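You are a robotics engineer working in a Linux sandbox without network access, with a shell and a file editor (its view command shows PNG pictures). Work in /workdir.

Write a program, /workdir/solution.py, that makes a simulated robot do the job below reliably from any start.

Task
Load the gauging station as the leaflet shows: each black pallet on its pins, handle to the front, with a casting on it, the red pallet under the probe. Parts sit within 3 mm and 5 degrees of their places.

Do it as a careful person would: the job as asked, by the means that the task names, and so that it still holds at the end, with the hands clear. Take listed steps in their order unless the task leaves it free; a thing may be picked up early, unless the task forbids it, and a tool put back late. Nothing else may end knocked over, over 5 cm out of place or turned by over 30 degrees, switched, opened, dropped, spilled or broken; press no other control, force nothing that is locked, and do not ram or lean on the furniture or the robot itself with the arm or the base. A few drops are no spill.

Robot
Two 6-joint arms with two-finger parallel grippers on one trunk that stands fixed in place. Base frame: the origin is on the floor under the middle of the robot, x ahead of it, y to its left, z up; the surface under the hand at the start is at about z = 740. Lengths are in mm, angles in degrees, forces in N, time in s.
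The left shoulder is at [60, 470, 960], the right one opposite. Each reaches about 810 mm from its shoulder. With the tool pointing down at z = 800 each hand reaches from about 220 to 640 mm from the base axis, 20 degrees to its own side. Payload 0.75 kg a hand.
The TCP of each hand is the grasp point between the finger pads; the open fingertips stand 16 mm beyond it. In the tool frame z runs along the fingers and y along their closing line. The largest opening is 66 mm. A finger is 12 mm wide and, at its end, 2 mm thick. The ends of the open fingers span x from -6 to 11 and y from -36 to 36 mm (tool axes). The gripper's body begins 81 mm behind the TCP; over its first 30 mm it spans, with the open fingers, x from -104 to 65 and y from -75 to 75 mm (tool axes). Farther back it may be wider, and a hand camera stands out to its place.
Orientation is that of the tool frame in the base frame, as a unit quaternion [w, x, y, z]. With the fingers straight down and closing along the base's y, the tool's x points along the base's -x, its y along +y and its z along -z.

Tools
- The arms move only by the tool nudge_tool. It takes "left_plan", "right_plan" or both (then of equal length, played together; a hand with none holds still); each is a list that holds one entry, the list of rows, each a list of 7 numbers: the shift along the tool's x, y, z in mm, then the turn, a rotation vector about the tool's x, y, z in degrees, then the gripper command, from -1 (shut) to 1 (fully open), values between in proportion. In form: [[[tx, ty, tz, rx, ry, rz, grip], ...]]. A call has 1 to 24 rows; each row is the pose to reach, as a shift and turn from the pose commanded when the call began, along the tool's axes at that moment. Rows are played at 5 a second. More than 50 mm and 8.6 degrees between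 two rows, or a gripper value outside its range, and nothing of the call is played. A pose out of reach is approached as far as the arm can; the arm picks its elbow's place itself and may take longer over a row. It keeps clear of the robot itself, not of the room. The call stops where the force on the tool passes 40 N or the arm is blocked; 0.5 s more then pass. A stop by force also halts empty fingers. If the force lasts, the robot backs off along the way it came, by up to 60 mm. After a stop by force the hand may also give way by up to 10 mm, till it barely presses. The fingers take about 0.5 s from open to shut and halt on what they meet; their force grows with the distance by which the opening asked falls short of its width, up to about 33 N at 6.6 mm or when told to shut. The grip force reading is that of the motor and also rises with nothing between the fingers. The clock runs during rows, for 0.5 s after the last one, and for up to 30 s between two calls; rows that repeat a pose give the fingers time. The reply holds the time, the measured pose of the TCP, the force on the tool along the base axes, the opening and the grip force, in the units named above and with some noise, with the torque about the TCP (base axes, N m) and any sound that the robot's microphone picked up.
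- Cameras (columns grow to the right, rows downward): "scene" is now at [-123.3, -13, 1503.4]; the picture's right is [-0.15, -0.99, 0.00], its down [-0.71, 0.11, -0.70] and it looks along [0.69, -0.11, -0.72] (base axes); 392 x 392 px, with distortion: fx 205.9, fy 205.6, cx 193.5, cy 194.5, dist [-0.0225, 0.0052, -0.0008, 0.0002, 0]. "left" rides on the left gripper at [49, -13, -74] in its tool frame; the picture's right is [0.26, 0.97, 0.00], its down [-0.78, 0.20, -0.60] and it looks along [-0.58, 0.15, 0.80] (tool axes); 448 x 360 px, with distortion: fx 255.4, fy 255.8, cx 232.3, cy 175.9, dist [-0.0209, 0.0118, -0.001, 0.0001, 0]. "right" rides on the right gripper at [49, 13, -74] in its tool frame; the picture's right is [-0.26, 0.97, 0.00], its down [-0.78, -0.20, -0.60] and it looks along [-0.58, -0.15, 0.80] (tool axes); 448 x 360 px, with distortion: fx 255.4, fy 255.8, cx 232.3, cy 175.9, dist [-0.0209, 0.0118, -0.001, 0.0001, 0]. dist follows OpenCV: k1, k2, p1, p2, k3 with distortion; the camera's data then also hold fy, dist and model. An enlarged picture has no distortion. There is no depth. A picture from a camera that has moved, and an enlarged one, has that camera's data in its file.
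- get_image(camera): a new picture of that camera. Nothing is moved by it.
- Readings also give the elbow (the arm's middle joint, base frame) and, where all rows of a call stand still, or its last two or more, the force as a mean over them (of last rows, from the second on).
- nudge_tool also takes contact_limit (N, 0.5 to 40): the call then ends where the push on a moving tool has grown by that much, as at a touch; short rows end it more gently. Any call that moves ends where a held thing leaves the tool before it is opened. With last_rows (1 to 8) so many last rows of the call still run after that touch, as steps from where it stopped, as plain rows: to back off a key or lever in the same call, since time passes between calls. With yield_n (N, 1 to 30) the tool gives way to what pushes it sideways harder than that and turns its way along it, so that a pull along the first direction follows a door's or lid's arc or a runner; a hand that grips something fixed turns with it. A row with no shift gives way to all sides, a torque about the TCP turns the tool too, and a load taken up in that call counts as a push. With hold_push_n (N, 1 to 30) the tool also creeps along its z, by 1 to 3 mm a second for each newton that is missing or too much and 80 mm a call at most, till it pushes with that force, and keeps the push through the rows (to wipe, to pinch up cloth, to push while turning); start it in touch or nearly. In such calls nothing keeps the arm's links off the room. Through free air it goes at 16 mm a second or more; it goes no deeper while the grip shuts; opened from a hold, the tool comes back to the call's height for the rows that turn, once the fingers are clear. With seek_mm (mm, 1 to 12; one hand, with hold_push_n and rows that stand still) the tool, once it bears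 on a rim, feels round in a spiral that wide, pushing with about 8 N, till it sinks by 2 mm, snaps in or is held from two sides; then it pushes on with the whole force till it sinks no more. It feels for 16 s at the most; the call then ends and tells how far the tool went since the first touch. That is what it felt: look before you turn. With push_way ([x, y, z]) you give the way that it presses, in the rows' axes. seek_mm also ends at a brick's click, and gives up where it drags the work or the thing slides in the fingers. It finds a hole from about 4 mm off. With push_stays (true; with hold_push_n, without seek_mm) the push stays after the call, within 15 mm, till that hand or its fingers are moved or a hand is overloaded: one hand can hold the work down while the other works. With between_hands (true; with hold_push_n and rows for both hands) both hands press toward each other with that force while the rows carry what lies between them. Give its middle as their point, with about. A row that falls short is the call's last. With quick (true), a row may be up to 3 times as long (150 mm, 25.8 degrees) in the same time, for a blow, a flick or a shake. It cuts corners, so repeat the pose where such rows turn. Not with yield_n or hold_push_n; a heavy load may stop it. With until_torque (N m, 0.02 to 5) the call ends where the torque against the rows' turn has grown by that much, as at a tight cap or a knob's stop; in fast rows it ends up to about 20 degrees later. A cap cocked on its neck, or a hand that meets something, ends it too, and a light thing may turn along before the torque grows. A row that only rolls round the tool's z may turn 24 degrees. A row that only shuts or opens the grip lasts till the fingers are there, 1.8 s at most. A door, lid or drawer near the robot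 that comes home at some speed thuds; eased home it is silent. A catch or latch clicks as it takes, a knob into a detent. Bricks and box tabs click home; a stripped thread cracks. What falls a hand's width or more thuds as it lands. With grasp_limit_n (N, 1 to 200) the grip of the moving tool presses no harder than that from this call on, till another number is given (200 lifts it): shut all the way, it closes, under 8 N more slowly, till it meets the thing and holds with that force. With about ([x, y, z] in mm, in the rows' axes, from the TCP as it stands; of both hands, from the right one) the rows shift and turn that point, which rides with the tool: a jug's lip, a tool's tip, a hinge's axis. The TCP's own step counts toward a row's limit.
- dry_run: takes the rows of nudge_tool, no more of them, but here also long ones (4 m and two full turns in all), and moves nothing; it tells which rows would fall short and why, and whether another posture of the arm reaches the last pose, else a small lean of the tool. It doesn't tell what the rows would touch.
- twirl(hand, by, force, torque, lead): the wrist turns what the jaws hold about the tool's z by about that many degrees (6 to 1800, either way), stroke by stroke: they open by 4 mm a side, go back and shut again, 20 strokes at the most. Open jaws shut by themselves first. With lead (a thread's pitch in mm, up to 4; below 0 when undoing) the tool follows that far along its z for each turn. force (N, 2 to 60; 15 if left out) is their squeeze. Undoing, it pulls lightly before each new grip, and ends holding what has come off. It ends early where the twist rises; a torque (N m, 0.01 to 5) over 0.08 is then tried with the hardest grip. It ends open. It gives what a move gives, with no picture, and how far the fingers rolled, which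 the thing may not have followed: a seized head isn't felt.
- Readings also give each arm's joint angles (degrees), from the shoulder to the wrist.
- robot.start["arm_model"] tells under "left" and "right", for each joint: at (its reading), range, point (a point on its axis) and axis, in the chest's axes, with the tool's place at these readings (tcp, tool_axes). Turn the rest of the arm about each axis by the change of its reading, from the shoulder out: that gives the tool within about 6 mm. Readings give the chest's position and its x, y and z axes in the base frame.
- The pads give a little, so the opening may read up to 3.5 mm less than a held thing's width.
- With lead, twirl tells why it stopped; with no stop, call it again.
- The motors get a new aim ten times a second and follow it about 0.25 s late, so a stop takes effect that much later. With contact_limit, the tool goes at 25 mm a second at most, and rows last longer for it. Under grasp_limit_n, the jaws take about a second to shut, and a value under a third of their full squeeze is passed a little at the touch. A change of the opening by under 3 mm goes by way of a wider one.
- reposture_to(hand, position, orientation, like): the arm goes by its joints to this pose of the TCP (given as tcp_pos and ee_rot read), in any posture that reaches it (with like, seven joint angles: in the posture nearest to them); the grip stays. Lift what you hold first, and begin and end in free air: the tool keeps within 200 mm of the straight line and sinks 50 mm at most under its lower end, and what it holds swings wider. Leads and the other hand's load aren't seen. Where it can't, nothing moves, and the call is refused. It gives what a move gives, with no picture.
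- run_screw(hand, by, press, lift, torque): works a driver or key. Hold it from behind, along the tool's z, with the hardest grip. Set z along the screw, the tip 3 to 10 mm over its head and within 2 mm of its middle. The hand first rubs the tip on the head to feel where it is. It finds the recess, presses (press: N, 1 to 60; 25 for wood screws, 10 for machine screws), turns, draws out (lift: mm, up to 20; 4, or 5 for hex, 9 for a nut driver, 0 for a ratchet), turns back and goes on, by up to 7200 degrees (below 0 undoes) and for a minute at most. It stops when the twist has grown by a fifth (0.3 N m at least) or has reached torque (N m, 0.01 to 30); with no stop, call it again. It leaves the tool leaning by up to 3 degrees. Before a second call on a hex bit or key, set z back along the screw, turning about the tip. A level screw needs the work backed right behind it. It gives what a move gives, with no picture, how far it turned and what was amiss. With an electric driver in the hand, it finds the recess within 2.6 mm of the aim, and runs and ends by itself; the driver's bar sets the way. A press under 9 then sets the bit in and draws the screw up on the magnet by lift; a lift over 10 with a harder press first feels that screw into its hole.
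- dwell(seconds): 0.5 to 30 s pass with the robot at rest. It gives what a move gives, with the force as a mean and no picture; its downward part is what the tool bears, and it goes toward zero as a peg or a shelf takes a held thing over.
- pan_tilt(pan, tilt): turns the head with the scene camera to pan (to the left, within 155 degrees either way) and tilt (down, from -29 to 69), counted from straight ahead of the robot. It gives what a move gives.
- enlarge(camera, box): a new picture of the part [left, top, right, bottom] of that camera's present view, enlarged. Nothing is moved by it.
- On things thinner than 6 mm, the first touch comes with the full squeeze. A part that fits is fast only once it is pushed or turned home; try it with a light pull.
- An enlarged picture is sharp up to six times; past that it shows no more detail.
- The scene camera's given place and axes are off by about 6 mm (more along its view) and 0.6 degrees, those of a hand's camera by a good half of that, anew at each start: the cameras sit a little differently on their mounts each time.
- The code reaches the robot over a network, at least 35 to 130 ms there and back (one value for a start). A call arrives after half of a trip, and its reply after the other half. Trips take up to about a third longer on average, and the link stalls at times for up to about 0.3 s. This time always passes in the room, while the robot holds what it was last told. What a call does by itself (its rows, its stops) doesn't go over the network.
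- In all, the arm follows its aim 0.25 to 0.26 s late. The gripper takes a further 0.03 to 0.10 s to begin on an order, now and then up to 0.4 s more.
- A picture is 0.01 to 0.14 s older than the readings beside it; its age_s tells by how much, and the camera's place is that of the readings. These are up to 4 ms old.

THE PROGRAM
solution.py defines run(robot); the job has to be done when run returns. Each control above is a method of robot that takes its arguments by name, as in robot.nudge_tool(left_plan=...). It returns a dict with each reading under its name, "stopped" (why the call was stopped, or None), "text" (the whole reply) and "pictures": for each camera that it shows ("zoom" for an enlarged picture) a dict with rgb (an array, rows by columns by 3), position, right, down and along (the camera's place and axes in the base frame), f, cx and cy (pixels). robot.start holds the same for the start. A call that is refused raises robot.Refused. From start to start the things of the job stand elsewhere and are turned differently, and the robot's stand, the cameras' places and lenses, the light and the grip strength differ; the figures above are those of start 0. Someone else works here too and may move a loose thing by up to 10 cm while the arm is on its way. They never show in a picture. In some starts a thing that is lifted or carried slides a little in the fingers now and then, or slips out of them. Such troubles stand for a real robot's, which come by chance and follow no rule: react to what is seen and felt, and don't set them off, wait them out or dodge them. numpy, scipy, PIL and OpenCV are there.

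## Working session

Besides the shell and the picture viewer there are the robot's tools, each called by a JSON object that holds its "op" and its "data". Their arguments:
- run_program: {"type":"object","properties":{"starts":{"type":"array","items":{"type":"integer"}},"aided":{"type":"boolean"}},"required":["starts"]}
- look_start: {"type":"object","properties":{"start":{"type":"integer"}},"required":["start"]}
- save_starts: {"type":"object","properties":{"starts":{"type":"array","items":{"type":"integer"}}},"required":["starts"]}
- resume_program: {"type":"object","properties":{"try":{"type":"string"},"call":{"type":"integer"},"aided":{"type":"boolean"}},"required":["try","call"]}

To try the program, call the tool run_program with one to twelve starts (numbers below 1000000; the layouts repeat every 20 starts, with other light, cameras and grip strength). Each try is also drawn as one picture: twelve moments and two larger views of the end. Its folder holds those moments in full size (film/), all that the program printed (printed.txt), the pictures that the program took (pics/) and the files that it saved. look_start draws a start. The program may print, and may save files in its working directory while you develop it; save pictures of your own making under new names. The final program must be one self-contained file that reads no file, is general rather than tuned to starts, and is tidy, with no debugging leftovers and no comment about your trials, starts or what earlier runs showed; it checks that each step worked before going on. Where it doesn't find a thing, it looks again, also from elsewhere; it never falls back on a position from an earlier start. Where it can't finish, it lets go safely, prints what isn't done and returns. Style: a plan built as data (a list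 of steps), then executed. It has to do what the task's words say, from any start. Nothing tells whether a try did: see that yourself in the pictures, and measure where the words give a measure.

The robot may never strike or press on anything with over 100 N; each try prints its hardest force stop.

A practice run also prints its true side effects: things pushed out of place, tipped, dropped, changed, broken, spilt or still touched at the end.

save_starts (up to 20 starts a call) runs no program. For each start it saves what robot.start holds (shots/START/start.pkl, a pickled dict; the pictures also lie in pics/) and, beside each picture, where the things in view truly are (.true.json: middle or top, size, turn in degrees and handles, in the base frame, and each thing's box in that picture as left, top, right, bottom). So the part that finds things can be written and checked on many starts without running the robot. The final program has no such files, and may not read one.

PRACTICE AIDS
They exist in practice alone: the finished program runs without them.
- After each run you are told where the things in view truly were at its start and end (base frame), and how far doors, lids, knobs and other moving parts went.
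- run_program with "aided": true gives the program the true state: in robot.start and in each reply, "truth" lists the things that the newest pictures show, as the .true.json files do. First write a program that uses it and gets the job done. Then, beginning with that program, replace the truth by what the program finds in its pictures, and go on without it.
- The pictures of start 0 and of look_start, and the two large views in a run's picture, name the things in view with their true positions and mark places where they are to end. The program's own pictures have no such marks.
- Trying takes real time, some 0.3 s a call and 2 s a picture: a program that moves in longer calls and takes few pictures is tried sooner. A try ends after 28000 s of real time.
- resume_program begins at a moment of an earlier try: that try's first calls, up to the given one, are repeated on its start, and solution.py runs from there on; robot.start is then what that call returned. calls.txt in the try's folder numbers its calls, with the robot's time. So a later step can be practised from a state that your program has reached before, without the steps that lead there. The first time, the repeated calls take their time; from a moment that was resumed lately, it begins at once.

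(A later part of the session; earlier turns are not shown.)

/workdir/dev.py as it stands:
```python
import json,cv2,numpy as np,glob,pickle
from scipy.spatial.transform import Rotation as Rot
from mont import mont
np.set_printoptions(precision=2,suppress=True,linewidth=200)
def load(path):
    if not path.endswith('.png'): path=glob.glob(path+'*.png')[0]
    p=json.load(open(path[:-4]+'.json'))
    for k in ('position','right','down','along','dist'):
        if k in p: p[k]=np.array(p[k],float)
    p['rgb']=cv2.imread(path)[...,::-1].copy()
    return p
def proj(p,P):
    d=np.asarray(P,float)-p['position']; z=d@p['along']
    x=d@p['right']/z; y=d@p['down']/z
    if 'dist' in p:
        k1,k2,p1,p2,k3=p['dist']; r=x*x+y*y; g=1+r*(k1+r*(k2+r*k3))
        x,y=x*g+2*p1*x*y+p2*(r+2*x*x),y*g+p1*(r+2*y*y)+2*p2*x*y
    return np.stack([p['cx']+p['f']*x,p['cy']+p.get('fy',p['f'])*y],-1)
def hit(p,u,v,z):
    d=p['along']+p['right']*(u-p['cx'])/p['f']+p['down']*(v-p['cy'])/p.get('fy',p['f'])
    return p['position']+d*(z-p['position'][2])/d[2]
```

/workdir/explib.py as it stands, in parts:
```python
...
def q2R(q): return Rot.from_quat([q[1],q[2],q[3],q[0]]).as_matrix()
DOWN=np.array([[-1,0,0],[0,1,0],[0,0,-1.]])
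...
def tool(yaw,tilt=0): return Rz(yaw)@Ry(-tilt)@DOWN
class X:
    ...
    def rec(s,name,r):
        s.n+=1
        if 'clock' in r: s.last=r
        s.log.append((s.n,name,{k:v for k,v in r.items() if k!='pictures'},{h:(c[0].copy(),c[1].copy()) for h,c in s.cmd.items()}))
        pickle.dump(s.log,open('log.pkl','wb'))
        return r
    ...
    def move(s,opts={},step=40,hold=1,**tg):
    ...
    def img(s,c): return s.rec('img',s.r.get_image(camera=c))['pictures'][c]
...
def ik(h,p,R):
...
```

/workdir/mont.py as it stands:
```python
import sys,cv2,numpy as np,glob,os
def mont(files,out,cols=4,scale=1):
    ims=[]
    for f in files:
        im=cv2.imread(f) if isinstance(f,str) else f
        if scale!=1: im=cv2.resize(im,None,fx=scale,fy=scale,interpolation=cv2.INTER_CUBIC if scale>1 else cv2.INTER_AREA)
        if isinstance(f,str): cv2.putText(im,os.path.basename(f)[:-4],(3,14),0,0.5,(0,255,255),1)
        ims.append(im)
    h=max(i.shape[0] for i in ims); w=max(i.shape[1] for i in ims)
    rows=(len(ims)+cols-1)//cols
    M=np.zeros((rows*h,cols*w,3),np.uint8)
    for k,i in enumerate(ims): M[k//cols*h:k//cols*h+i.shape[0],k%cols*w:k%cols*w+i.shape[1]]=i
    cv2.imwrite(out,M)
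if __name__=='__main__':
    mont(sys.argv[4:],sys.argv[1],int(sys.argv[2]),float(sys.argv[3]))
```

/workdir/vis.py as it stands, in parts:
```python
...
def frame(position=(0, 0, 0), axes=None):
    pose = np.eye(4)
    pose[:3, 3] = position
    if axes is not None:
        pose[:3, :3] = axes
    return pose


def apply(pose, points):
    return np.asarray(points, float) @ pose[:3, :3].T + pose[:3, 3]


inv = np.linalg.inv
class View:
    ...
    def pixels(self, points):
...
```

View /workdir/view/m.png

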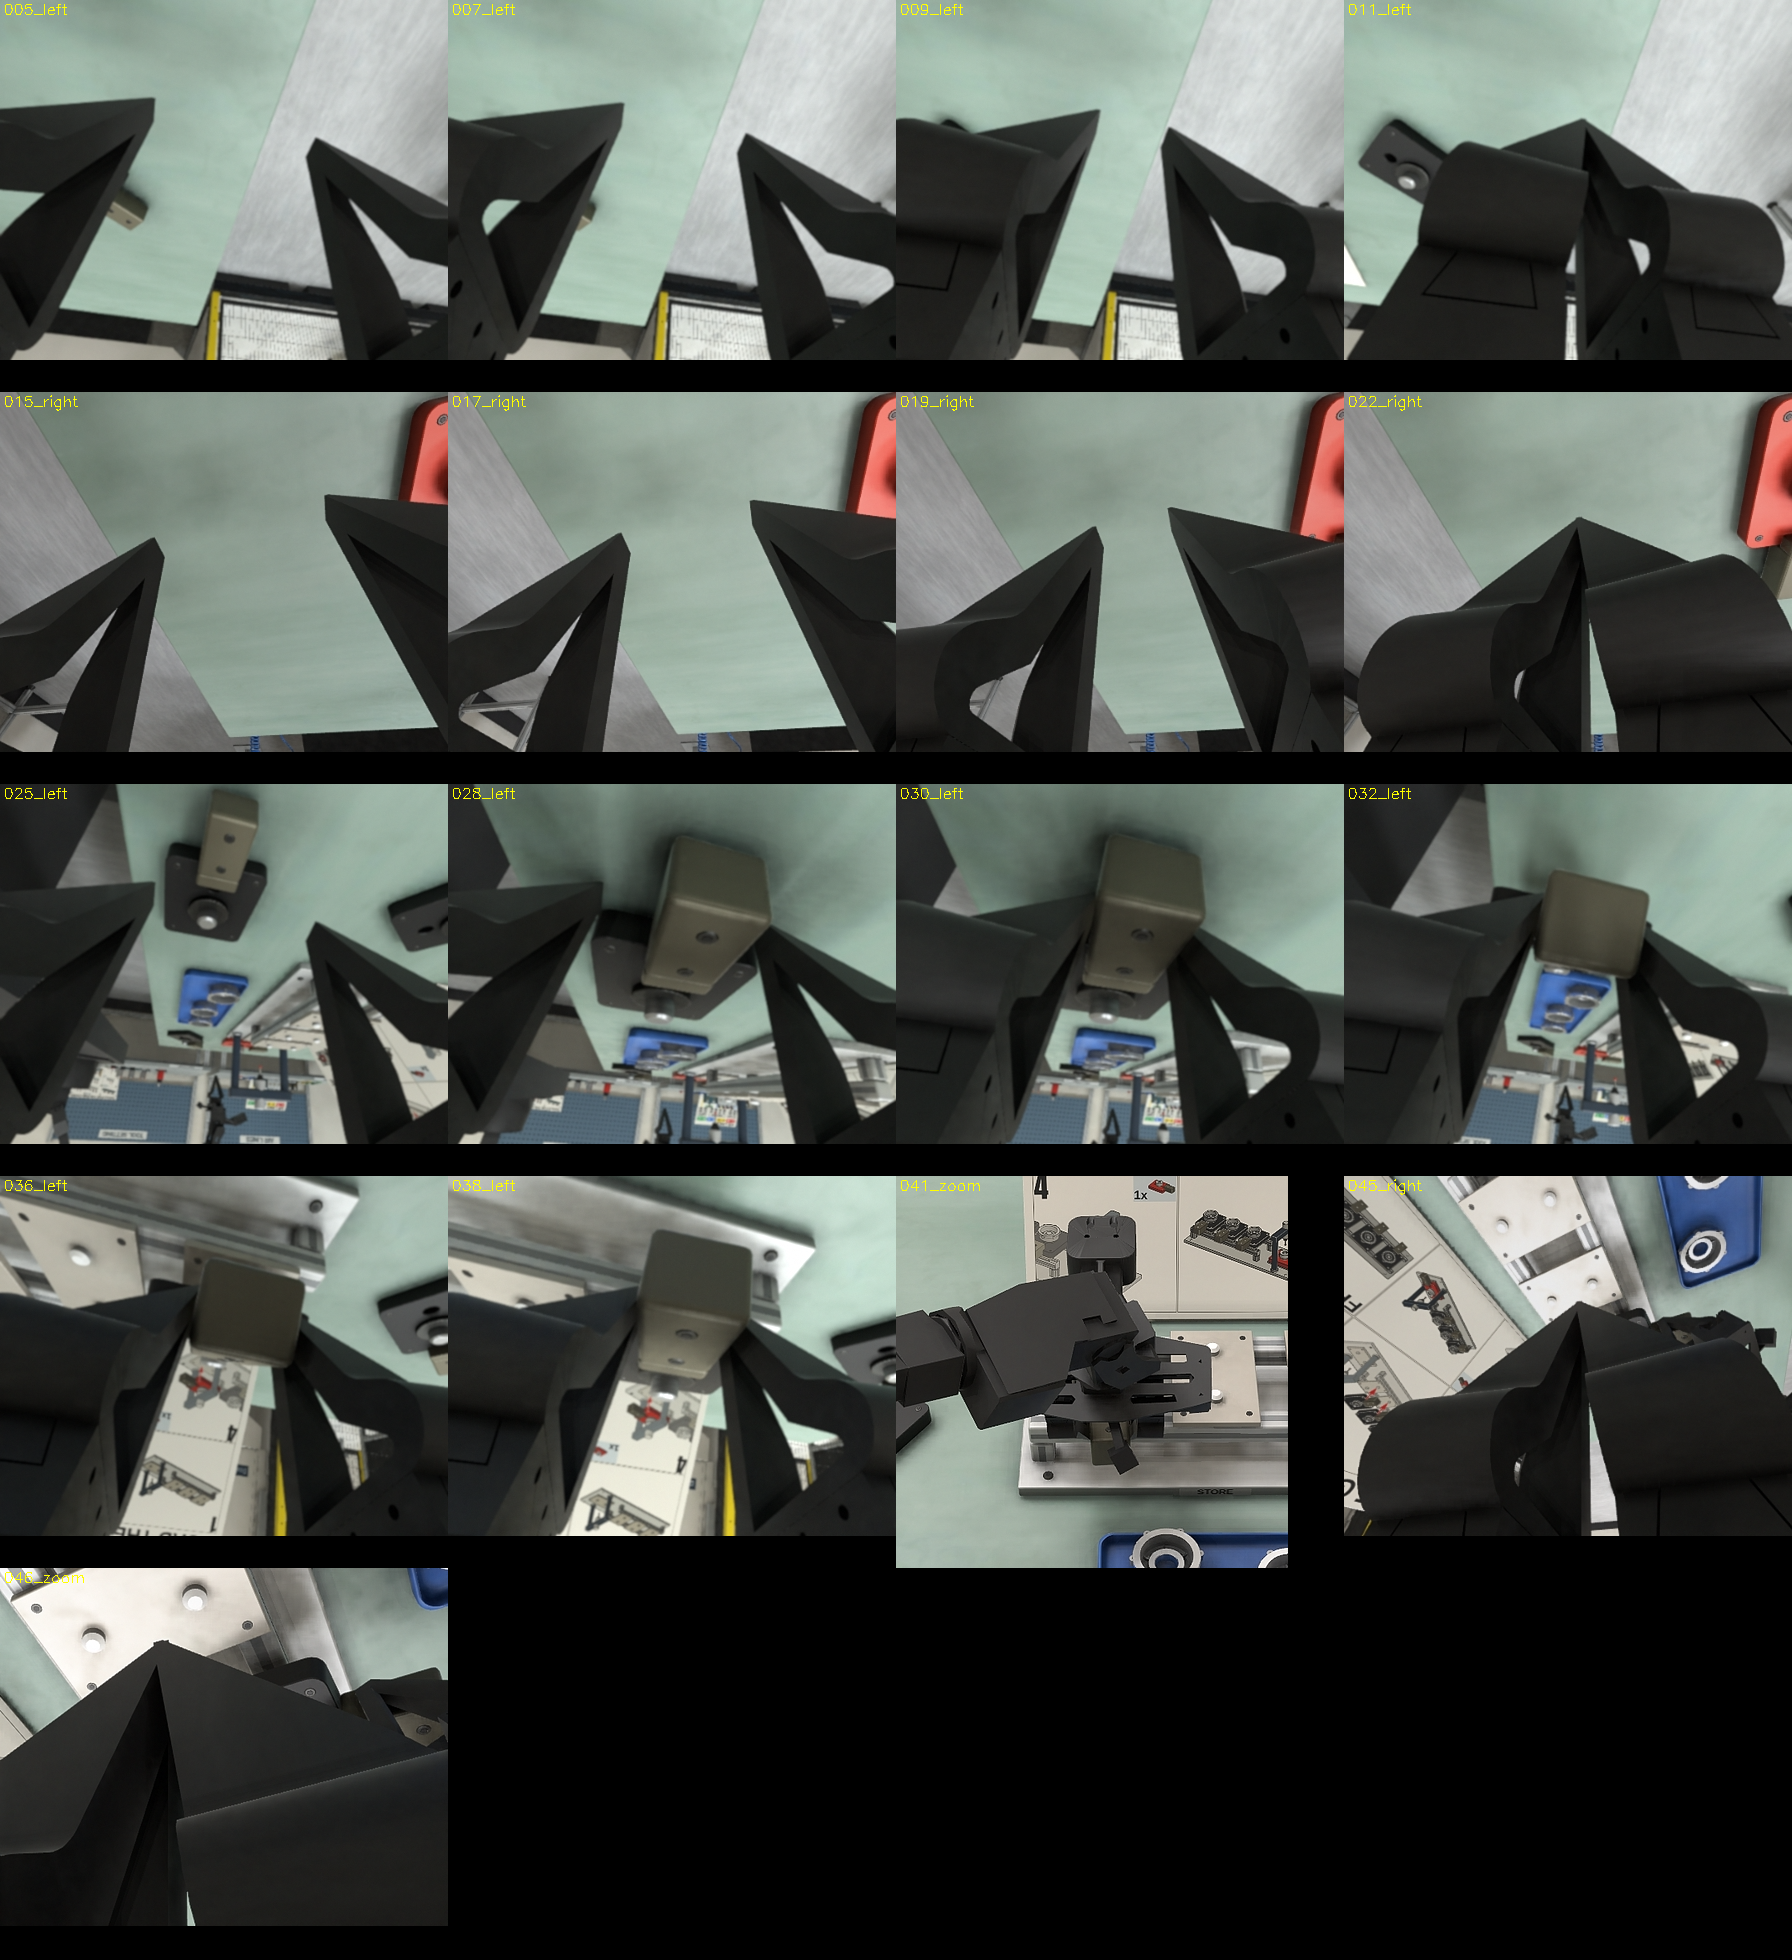

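```bash
cd /workdir
cat > t5.py <<'EOF'
def run(robot):
    x=X(robot); x.verbose=False
    x.move(left=([300,480,1100],DOWN),right=([300,-480,1100],DOWN))
    h='right'
    def rep(tag):
        r=x.last; p,R=x.cmd[h]
        print(tag,'t',r['clock'],'e',np.array(r[h+'_tcp_pos'])-p0,'c',p-p0,'dq',np.delete(np.array(r[h+'_joint angles'])-ik(h,p,R),2),'dq2',np.delete(ik(h,r[h+'_tcp_pos'],q2R(r[h+'_ee_rot']))-ik(h,p,R),2))
    p0=np.array([450,-120,900.]); R=tool(0,20)
    x.move(right=(p0,R)); rep('arr')
    for k in range(3):
        x.rec('dwell',robot.dwell(seconds=1+2*k)); rep('dw')
    for ax in (1,2):
        for d in (2,4,6,8,6,4,2,0,-2,-4,-6,-8):
            p=p0.copy(); p[ax]+=d
            x.move(right=(p,R)); rep('st'); x.img(h)
    for A in (12,8):
        for rep_ in range(2):
            x.move(right=(p0+np.array([20,20,20])*(1-2*rep_),R)); x.move(right=(p0,R)); rep('bef')
            rows=[]
            n=12
            for k in range(n):
                a=(1-k/n)*(-1)**k
                q=R.T@np.array([1,1,1.])*A*a*0.7
                rows.append([*map(float,q),1.0*a,1.0*a,1.0*a,1])
            rows+=[[0,0,0,0,0,0,1]]*2
            x.rec('dither',robot.nudge_tool(right_plan=[rows])); rep('dith'); x.img(h)
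EOF
cat explib.py t5.py  > solution.py
```

```text
(no output)
```

{"op": "run_program", "data": {"starts": [0]}}

```text
start 0: the program ran to its end; ended at 63 s after 69 calls; force stops 0; side effects: none; picture: runs/011_start0/film.png
truly, at the start (base frame, mm): small pallet middle [343.0, 215.0, 757.0], turned 179.0 degrees; small casting middle [399.0, -23.0, 754.0], turned -115.0 degrees; small pallet middle [577.0, 264.0, 757.0], turned 145.0 degrees; small casting middle [380.0, -119.0, 754.0], turned -56.0 degrees; small pallet middle [376.0, -473.0, 757.0], turned 34.0 degrees; small casting middle [383.0, -214.0, 754.0], turned -39.0 degrees; small master pallet middle [560.0, -468.0, 759.0], turned 88.0 degrees; casting tray middle [380.0, -119.0, 747.0], turned -90.0 degrees
truly, at the end (base frame, mm): small pallet middle [343.0, 215.0, 757.0], turned 179.0 degrees; small casting middle [399.0, -23.0, 754.0], turned -115.0 degrees; small pallet middle [577.0, 264.0, 757.0], turned 145.0 degrees; small casting middle [380.0, -119.0, 754.0], turned -56.0 degrees; small pallet middle [376.0, -473.0, 757.0], turned 34.0 degrees; small casting middle [383.0, -214.0, 754.0], turned -39.0 degrees; small master pallet middle [560.0, -468.0, 759.0], turned 88.0 degrees; casting tray middle [380.0, -119.0, 747.0], turned -90.0 degrees; leaflet middle [788.0, -105.0, 873.0], turned -90.0 degrees
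. 2.] dq [-0.01  0.67  0.11 -0.27 -0.    0.03] dq2 [ 0.02  0.65  0.13 -0.38  0.07  0.18]
st t 31.1 e [ 0.1 -1.8 -3.1] c [0. 0. 4.] dq [-0.01  0.81  0.08 -0.33  0.1   0.14] dq2 [-0.05  0.78  0.03 -0.27  0.1   0.17]
st t 32.1 e [-0.3 -1.8 -2.4] c [0. 0. 6.] dq [-0.01  0.94  0.06 -0.29  0.2   0.25] dq2 [-0.02  0.92  0.02 -0.26  0.17  0.32]
st t 33.1 e [-0.5 -1.7 -1.6] c [0. 0. 8.] dq [-0.01  1.08  0.04 -0.35  0.2   0.36] dq2 [ 0.01  0.99  0.15 -0.31 -0.02  0.42]
st t 34.2 e [-0.5 -1.5 -1.3] c [0. 0. 6.] dq [ 0.09  0.84 -0.14 -0.29  0.5   0.25] dq2 [ 0.02  0.86 -0.1  -0.24  0.35  0.3 ]
st t 35.2 e [-0.2 -0.9 -1. ] c [0. 0. 4.] dq [ 0.09  0.71 -0.42 -0.23  0.6   0.14] dq2 [ 0.08  0.77 -0.38 -0.29  0.63  0.17]
st t 36.3 e [ 0.2  0.  -1. ] c [0. 0. 2.] dq [ 0.09  0.57 -0.49 -0.17  0.6   0.03] dq2 [ 0.06  0.61 -0.5  -0.13  0.56  0.17]
st t 37.3 e [ 0.6  0.8 -0.7] c [0. 0. 0.] dq [ 0.09  0.43 -0.66 -0.1   0.69  0.01] dq2 [ 0.12  0.48 -0.7  -0.23  0.67  0.22]
st t 38.3 e [ 0.7  1.4 -1.7] c [ 0.  0. -2.] dq [ 0.09  0.28 -0.63 -0.04  0.49  0.  ] dq2 [ 0.09  0.39 -0.74 -0.03  0.59 -0.03]
st t 39.4 e [ 0.5  1.2 -2.7] c [ 0.  0. -4.] dq [ 0.09  0.14 -0.59  0.02  0.48 -0.01] dq2 [ 0.1   0.18 -0.57 -0.07  0.49  0.13]
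st t 40.4 e [ 0.7  1.2 -3.5] c [ 0.  0. -6.] dq [ 0.09  0.09 -0.55 -0.01  0.47 -0.03] dq2 [ 0.05  0.06 -0.62  0.05  0.54 -0.01]
st t 41.5 e [ 0.7  1.  -5.1] c [ 0.  0. -8.] dq [ 0.09 -0.06 -0.41 -0.05  0.47  0.16] dq2 [ 0.05 -0.08 -0.42 -0.03  0.33  0.18]
bef t 43.5 e [ -0.4  -0.3 -16.7] c [0. 0. 0.] dq [ 0.09  2.23 -0.66 -0.    0.39 -0.09] dq2 [ 0.02  2.26 -0.76  0.07  0.52 -0.12]
dith t 46.8 e [ -1.2  -1.2 -12. ] c [0. 0. 0.] dq [ 0.09  1.43 -0.26 -0.1   0.39  0.11] dq2 [ 0.1   1.43 -0.19 -0.22  0.35  0.2 ]
bef t 48.9 e [-2.  -1.3  2.8] c [0. 0. 0.] dq [ 0.19 -0.67  0.74 -0.3  -0.11  0.31] dq2 [ 0.16 -0.7   0.69 -0.33 -0.08  0.44]
dith t 52.2 e [-0.8 -0.3 -6.7] c [0. 0. 0.] dq [ 0.09  0.63  0.24 -0.2  -0.21  0.31] dq2 [ 0.12  0.62  0.27 -0.33 -0.34  0.44]
bef t 54.2 e [ -0.7  -1.1 -16.4] c [0. 0. 0.] dq [-0.01  2.03 -0.36 -0.1   0.29  0.11] dq2 [ 0.03  2.06 -0.44 -0.1   0.35  0.12]
dith t 57.6 e [ -1.3  -0.5 -12. ] c [0. 0. 0.] dq [ 0.09  1.43 -0.06  0.1   0.09 -0.19] dq2 [ 0.06  1.43 -0.21  0.08  0.21 -0.2 ]
bef t 59.6 e [-0.4 -0.2  2.9] c [0. 0. 0.] dq [-0.01 -0.47  0.24 -0.   -0.11 -0.29] dq2 [ 0.03 -0.5   0.32 -0.07 -0.2  -0.17]
dith t 63.0 e [-1.8 -0.9 -7.3] c [0. 0. 0.] dq [ 0.09  0.73  0.14  0.1   0.09 -0.09] dq2 [ 0.08  0.7   0.15  0.03  0.11 -0.08]
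```

```bash
cd /workdir; sed -e 's/dq \[[^]]*\]//' runs/011_start0/printed.txt | tr -s ' '
```

```text
arr t 6.0 e [-2.1 -3.4 0.4] c [0. 0. 0.] dq2 [-0.04 -0.6 0.92 -0.16 -0.05 0.32]
dw t 7.5 e [-1.8 -3. 0.6] c [0. 0. 0.] dq2 [ 0. -0.56 0.83 -0.27 -0.06 0.41]
dw t 11.1 e [-1.4 -2.4 0.7] c [0. 0. 0.] dq2 [-0.02 -0.49 0.69 -0.18 -0.09 0.34]
dw t 16.6 e [-1.4 -1.5 0.9] c [0. 0. 0.] dq2 [ 0.05 -0.39 0.49 -0.16 0.01 0.25]
st t 17.6 e [ 0.1 -0.2 1.3] c [0. 2. 0.] dq2 [-0.17 -0.46 0.56 -0.08 -0.28 0.16]
st t 18.6 e [0.5 2.1 1.7] c [0. 4. 0.] dq2 [-0.15 -0.36 0.3 -0.11 -0.05 0.02]
st t 19.7 e [-0.1 4. 1.7] c [0. 6. 0.] dq2 [-0.1 -0.45 0.45 -0.14 -0.1 0.09]
st t 20.7 e [-0.1 5.6 1.8] c [0. 8. 0.] dq2 [-0.13 -0.51 0.54 -0.14 -0.13 0.07]
st t 21.7 e [0. 5.7 1.8] c [0. 6. 0.] dq2 [ 0.02 -0.21 0.02 -0.13 0.12 0.16]
st t 22.8 e [-0.2 5.4 1.4] c [0. 4. 0.] dq2 [ 0.22 0.08 -0.38 -0.25 0.36 0.35]
st t 23.8 e [ 0.3 3. -0.2] c [0. 2. 0.] dq2 [ 0.14 0.3 -0.47 -0.21 0.4 0.39]
st t 24.9 e [-0.7 0.9 -3.4] c [0. 0. 0.] dq2 [ 0.22 0.57 -0.33 -0.24 0.34 0.55]
st t 25.9 e [-0.6 -1.2 -5.5] c [ 0. -2. 0.] dq2 [ 0.16 0.84 -0.4 -0.11 0.34 0.34]
st t 26.9 e [-0.9 -3.9 -8.1] c [ 0. -4. 0.] dq2 [ 0.15 1.13 -0.41 -0.14 0.48 0.24]
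st t 28.0 e [ -1.5 -5.8 -10.8] c [ 0. -6. 0.] dq2 [ 0.22 1.37 -0.29 -0.21 0.32 0.53]
st t 29.0 e [ -1. -8. -11.7] c [ 0. -8. 0.] dq2 [ 0.19 1.52 -0.35 -0.29 0.3 0.44]
st t 30.0 e [-0.3 -1.7 -4.4] c [0. 0. 2.] dq2 [ 0.02 0.65 0.13 -0.38 0.07 0.18]
st t 31.1 e [ 0.1 -1.8 -3.1] c [0. 0. 4.] dq2 [-0.05 0.78 0.03 -0.27 0.1 0.17]
st t 32.1 e [-0.3 -1.8 -2.4] c [0. 0. 6.] dq2 [-0.02 0.92 0.02 -0.26 0.17 0.32]
st t 33.1 e [-0.5 -1.7 -1.6] c [0. 0. 8.] dq2 [ 0.01 0.99 0.15 -0.31 -0.02 0.42]
st t 34.2 e [-0.5 -1.5 -1.3] c [0. 0. 6.] dq2 [ 0.02 0.86 -0.1 -0.24 0.35 0.3 ]
st t 35.2 e [-0.2 -0.9 -1. ] c [0. 0. 4.] dq2 [ 0.08 0.77 -0.38 -0.29 0.63 0.17]
st t 36.3 e [ 0.2 0. -1. ] c [0. 0. 2.] dq2 [ 0.06 0.61 -0.5 -0.13 0.56 0.17]
st t 37.3 e [ 0.6 0.8 -0.7] c [0. 0. 0.] dq2 [ 0.12 0.48 -0.7 -0.23 0.67 0.22]
st t 38.3 e [ 0.7 1.4 -1.7] c [ 0. 0. -2.] dq2 [ 0.09 0.39 -0.74 -0.03 0.59 -0.03]
st t 39.4 e [ 0.5 1.2 -2.7] c [ 0. 0. -4.] dq2 [ 0.1 0.18 -0.57 -0.07 0.49 0.13]
st t 40.4 e [ 0.7 1.2 -3.5] c [ 0. 0. -6.] dq2 [ 0.05 0.06 -0.62 0.05 0.54 -0.01]
st t 41.5 e [ 0.7 1. -5.1] c [ 0. 0. -8.] dq2 [ 0.05 -0.08 -0.42 -0.03 0.33 0.18]
bef t 43.5 e [ -0.4 -0.3 -16.7] c [0. 0. 0.] dq2 [ 0.02 2.26 -0.76 0.07 0.52 -0.12]
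dith t 46.8 e [ -1.2 -1.2 -12. ] c [0. 0. 0.] dq2 [ 0.1 1.43 -0.19 -0.22 0.35 0.2 ]
bef t 48.9 e [-2. -1.3 2.8] c [0. 0. 0.] dq2 [ 0.16 -0.7 0.69 -0.33 -0.08 0.44]
dith t 52.2 e [-0.8 -0.3 -6.7] c [0. 0. 0.] dq2 [ 0.12 0.62 0.27 -0.33 -0.34 0.44]
bef t 54.2 e [ -0.7 -1.1 -16.4] c [0. 0. 0.] dq2 [ 0.03 2.06 -0.44 -0.1 0.35 0.12]
dith t 57.6 e [ -1.3 -0.5 -12. ] c [0. 0. 0.] dq2 [ 0.06 1.43 -0.21 0.08 0.21 -0.2 ]
bef t 59.6 e [-0.4 -0.2 2.9] c [0. 0. 0.] dq2 [ 0.03 -0.5 0.32 -0.07 -0.2 -0.17]
dith t 63.0 e [-1.8 -0.9 -7.3] c [0. 0. 0.] dq2 [ 0.08 0.7 0.15 0.03 0.11 -0.08]
```

```bash
cd /workdir
python3 - <<'EOF'
from dev import *
from vis import *
from explib import q2R
L=pickle.load(open('runs/010_start0/log.pkl','rb'))
print([(l[2]['left_width'],l[2]['right_width']) for l in L if l[1]=='grip'])
def cam(h):
    s=1 if h=='left' else -1
    A=np.array([[0.26*s,0.97,0],[-0.78,0.2*s,-0.6],[-0.58,0.15*s,0.8]]).T
    return np.array([49,-13*s,-74.]),Rotation.from_matrix(A).as_matrix()
# exact mount from readings
for h,f in (('left','005'),('right','015')):
    v=View(load('runs/010_start0/pics/'+f)); r=[l[2] for l in L if l[1]=='grip'][0 if h=='left' else 4]
    T=inv(frame(r[h+'_tcp_pos'],q2R(r[h+'_ee_rot'])))@v.pose; print(h,T[:3].round(3).tolist())
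def ray(h,u):
    c,A=cam(h); xy=cv2.undistortPoints(np.array([[u]],float),np.array([[255.4,0,232.3],[0,255.8,175.9],[0,0,1]]),np.array([-0.0209,0.0118,-0.001,0.0001,0]))[0,0]
    return c,A@[*xy,1]
def tri(h,sg,us,ws=(66,49.5,28)):
    A=0;b=0
    for u,w in zip(us,ws):
        c,d=ray(h,u); d/=np.linalg.norm(d); M=np.eye(3)-np.outer(d,d); A=A+M; b=b+M@(c-[0,sg*w/2,0])
    return np.linalg.solve(A,b)
def onp(h,u,y):
    c,d=ray(h,u); return c+d*(y-c[1])/d[1]
print(tri('left',-1,[(155,98),(176,103),(204,110)]),tri('left',-1,[(155,120),(175,125),(201,131)]))
print(tri('left',1,[(316,138),(297,133),(273,127)]),tri('left',1,[(306,158),(289,153),(265,148)]))
print(tri('right',-1,[(154,146),(173,141),(199,135)]),tri('right',-1,[(164,164),(182,160),(208,155)]))
print(tri('right',1,[(325,103),(303,109),(273,116)]),tri('right',1,[(325,128),(304,132),(276,138)]))
print('inner face, left cam +y finger',[onp('left',u,33) for u in [(313,140),(306,158),(350,360),(448,210),(323,170),(385,245),(448,262),(420,360)]])
print('inner face, right cam -y finger',[onp('right',u,-33) for u in [(157,148),(164,164),(125,360),(0,240),(143,187)]])
EOF
```

```text
[(65.9, 66.0), (49.9, 66.0), (28.1, 66.0), (0.0, 66.0), (0.0, 66.0), (0.0, 50.2), (0.0, 28.0), (0.0, 0.0), (65.9, 0.0), (29.7, 0.0)]
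left [[0.257, -0.774, -0.578, 47.727], [0.966, 0.205, 0.155, -13.716], [-0.001, -0.599, 0.801, -73.261]]
right [[-0.255, -0.774, -0.579, 48.497], [0.967, -0.204, -0.153, 13.194], [-0.0, -0.599, 0.801, -74.313]]
[ 8.38  0.21 21.38] [-1.36  0.77 22.41]
[ 8.75  0.52 20.36] [-1.08  0.61 20.02]
[ 7.34  2.67 14.65] [-0.99  3.64 13.01]
[ 7.63  3.77 15.09] [-2.41  3.44 15.81]
inner face, left cam +y finger [array([ 7.35, 33.  , 20.67]), array([-0.67, 33.  , 18.83]), array([-13.79,  33.  , -51.62]), array([ 27.6 ,  33.  , -41.03]), array([ 5.01, 33.  ,  2.17]), array([ 11.92,  33.  , -36.88]), array([ 21.47,  33.  , -47.77]), array([  5.89,  33.  , -57.51])]
inner face, right cam -y finger [array([  2.65, -33.  ,  21.82]), array([ -5.32, -33.  ,  20.85]), array([-17.96, -33.  , -50.37]), array([ 26.17, -33.  , -46.69]), array([  0.87, -33.  ,  -2.76])]
```

```bash
cd /workdir; python3 - <<'EOF'
from dev import *
from vis import *
D='runs/009_start0/pics/'; E='runs/004_start0/pics/'; S='runs/003_start0/pics/'
T=pickle.load(open('geo2.pkl','rb'))
def rect(v,T,z,x0,x1,y0,y1,k=4,plane='z'):
    xs,ys=np.meshgrid(np.arange(x0,x1,1/k),np.arange(y1,y0,-1/k))
    P=np.stack([xs,ys,0*xs+z],-1) if plane=='z' else np.stack([xs,0*xs+z,ys],-1)
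    u=v.pixels(apply(T,P)).astype(np.float32)
    im=cv2.remap(v.rgb[...,::-1],u[...,0],u[...,1],cv2.INTER_CUBIC); im=(255*np.clip(im/255,0,1)**0.7).astype(np.uint8)
    for x in range(x0,x1,10):
        for y in range(y0,y1,10): cv2.circle(im,(int((x-x0)*k),int((y1-y)*k)),1,(0,255,255) if x and y else (0,0,255),-1)
    return im
a=View(load(E+'018')); b=View(load(E+'051')); c=View(load(S+'013'))
mont([rect(a,T[1],16,-100,60,-50,50),rect(b,T[4],38,-100,60,-50,50),rect(c,T[3],-15,-100,60,-30,70,plane='y'),rect(a,T[1],34,-100,60,-50,50)],'view/m.png',2)
EOF
```

```text
(no output)
```

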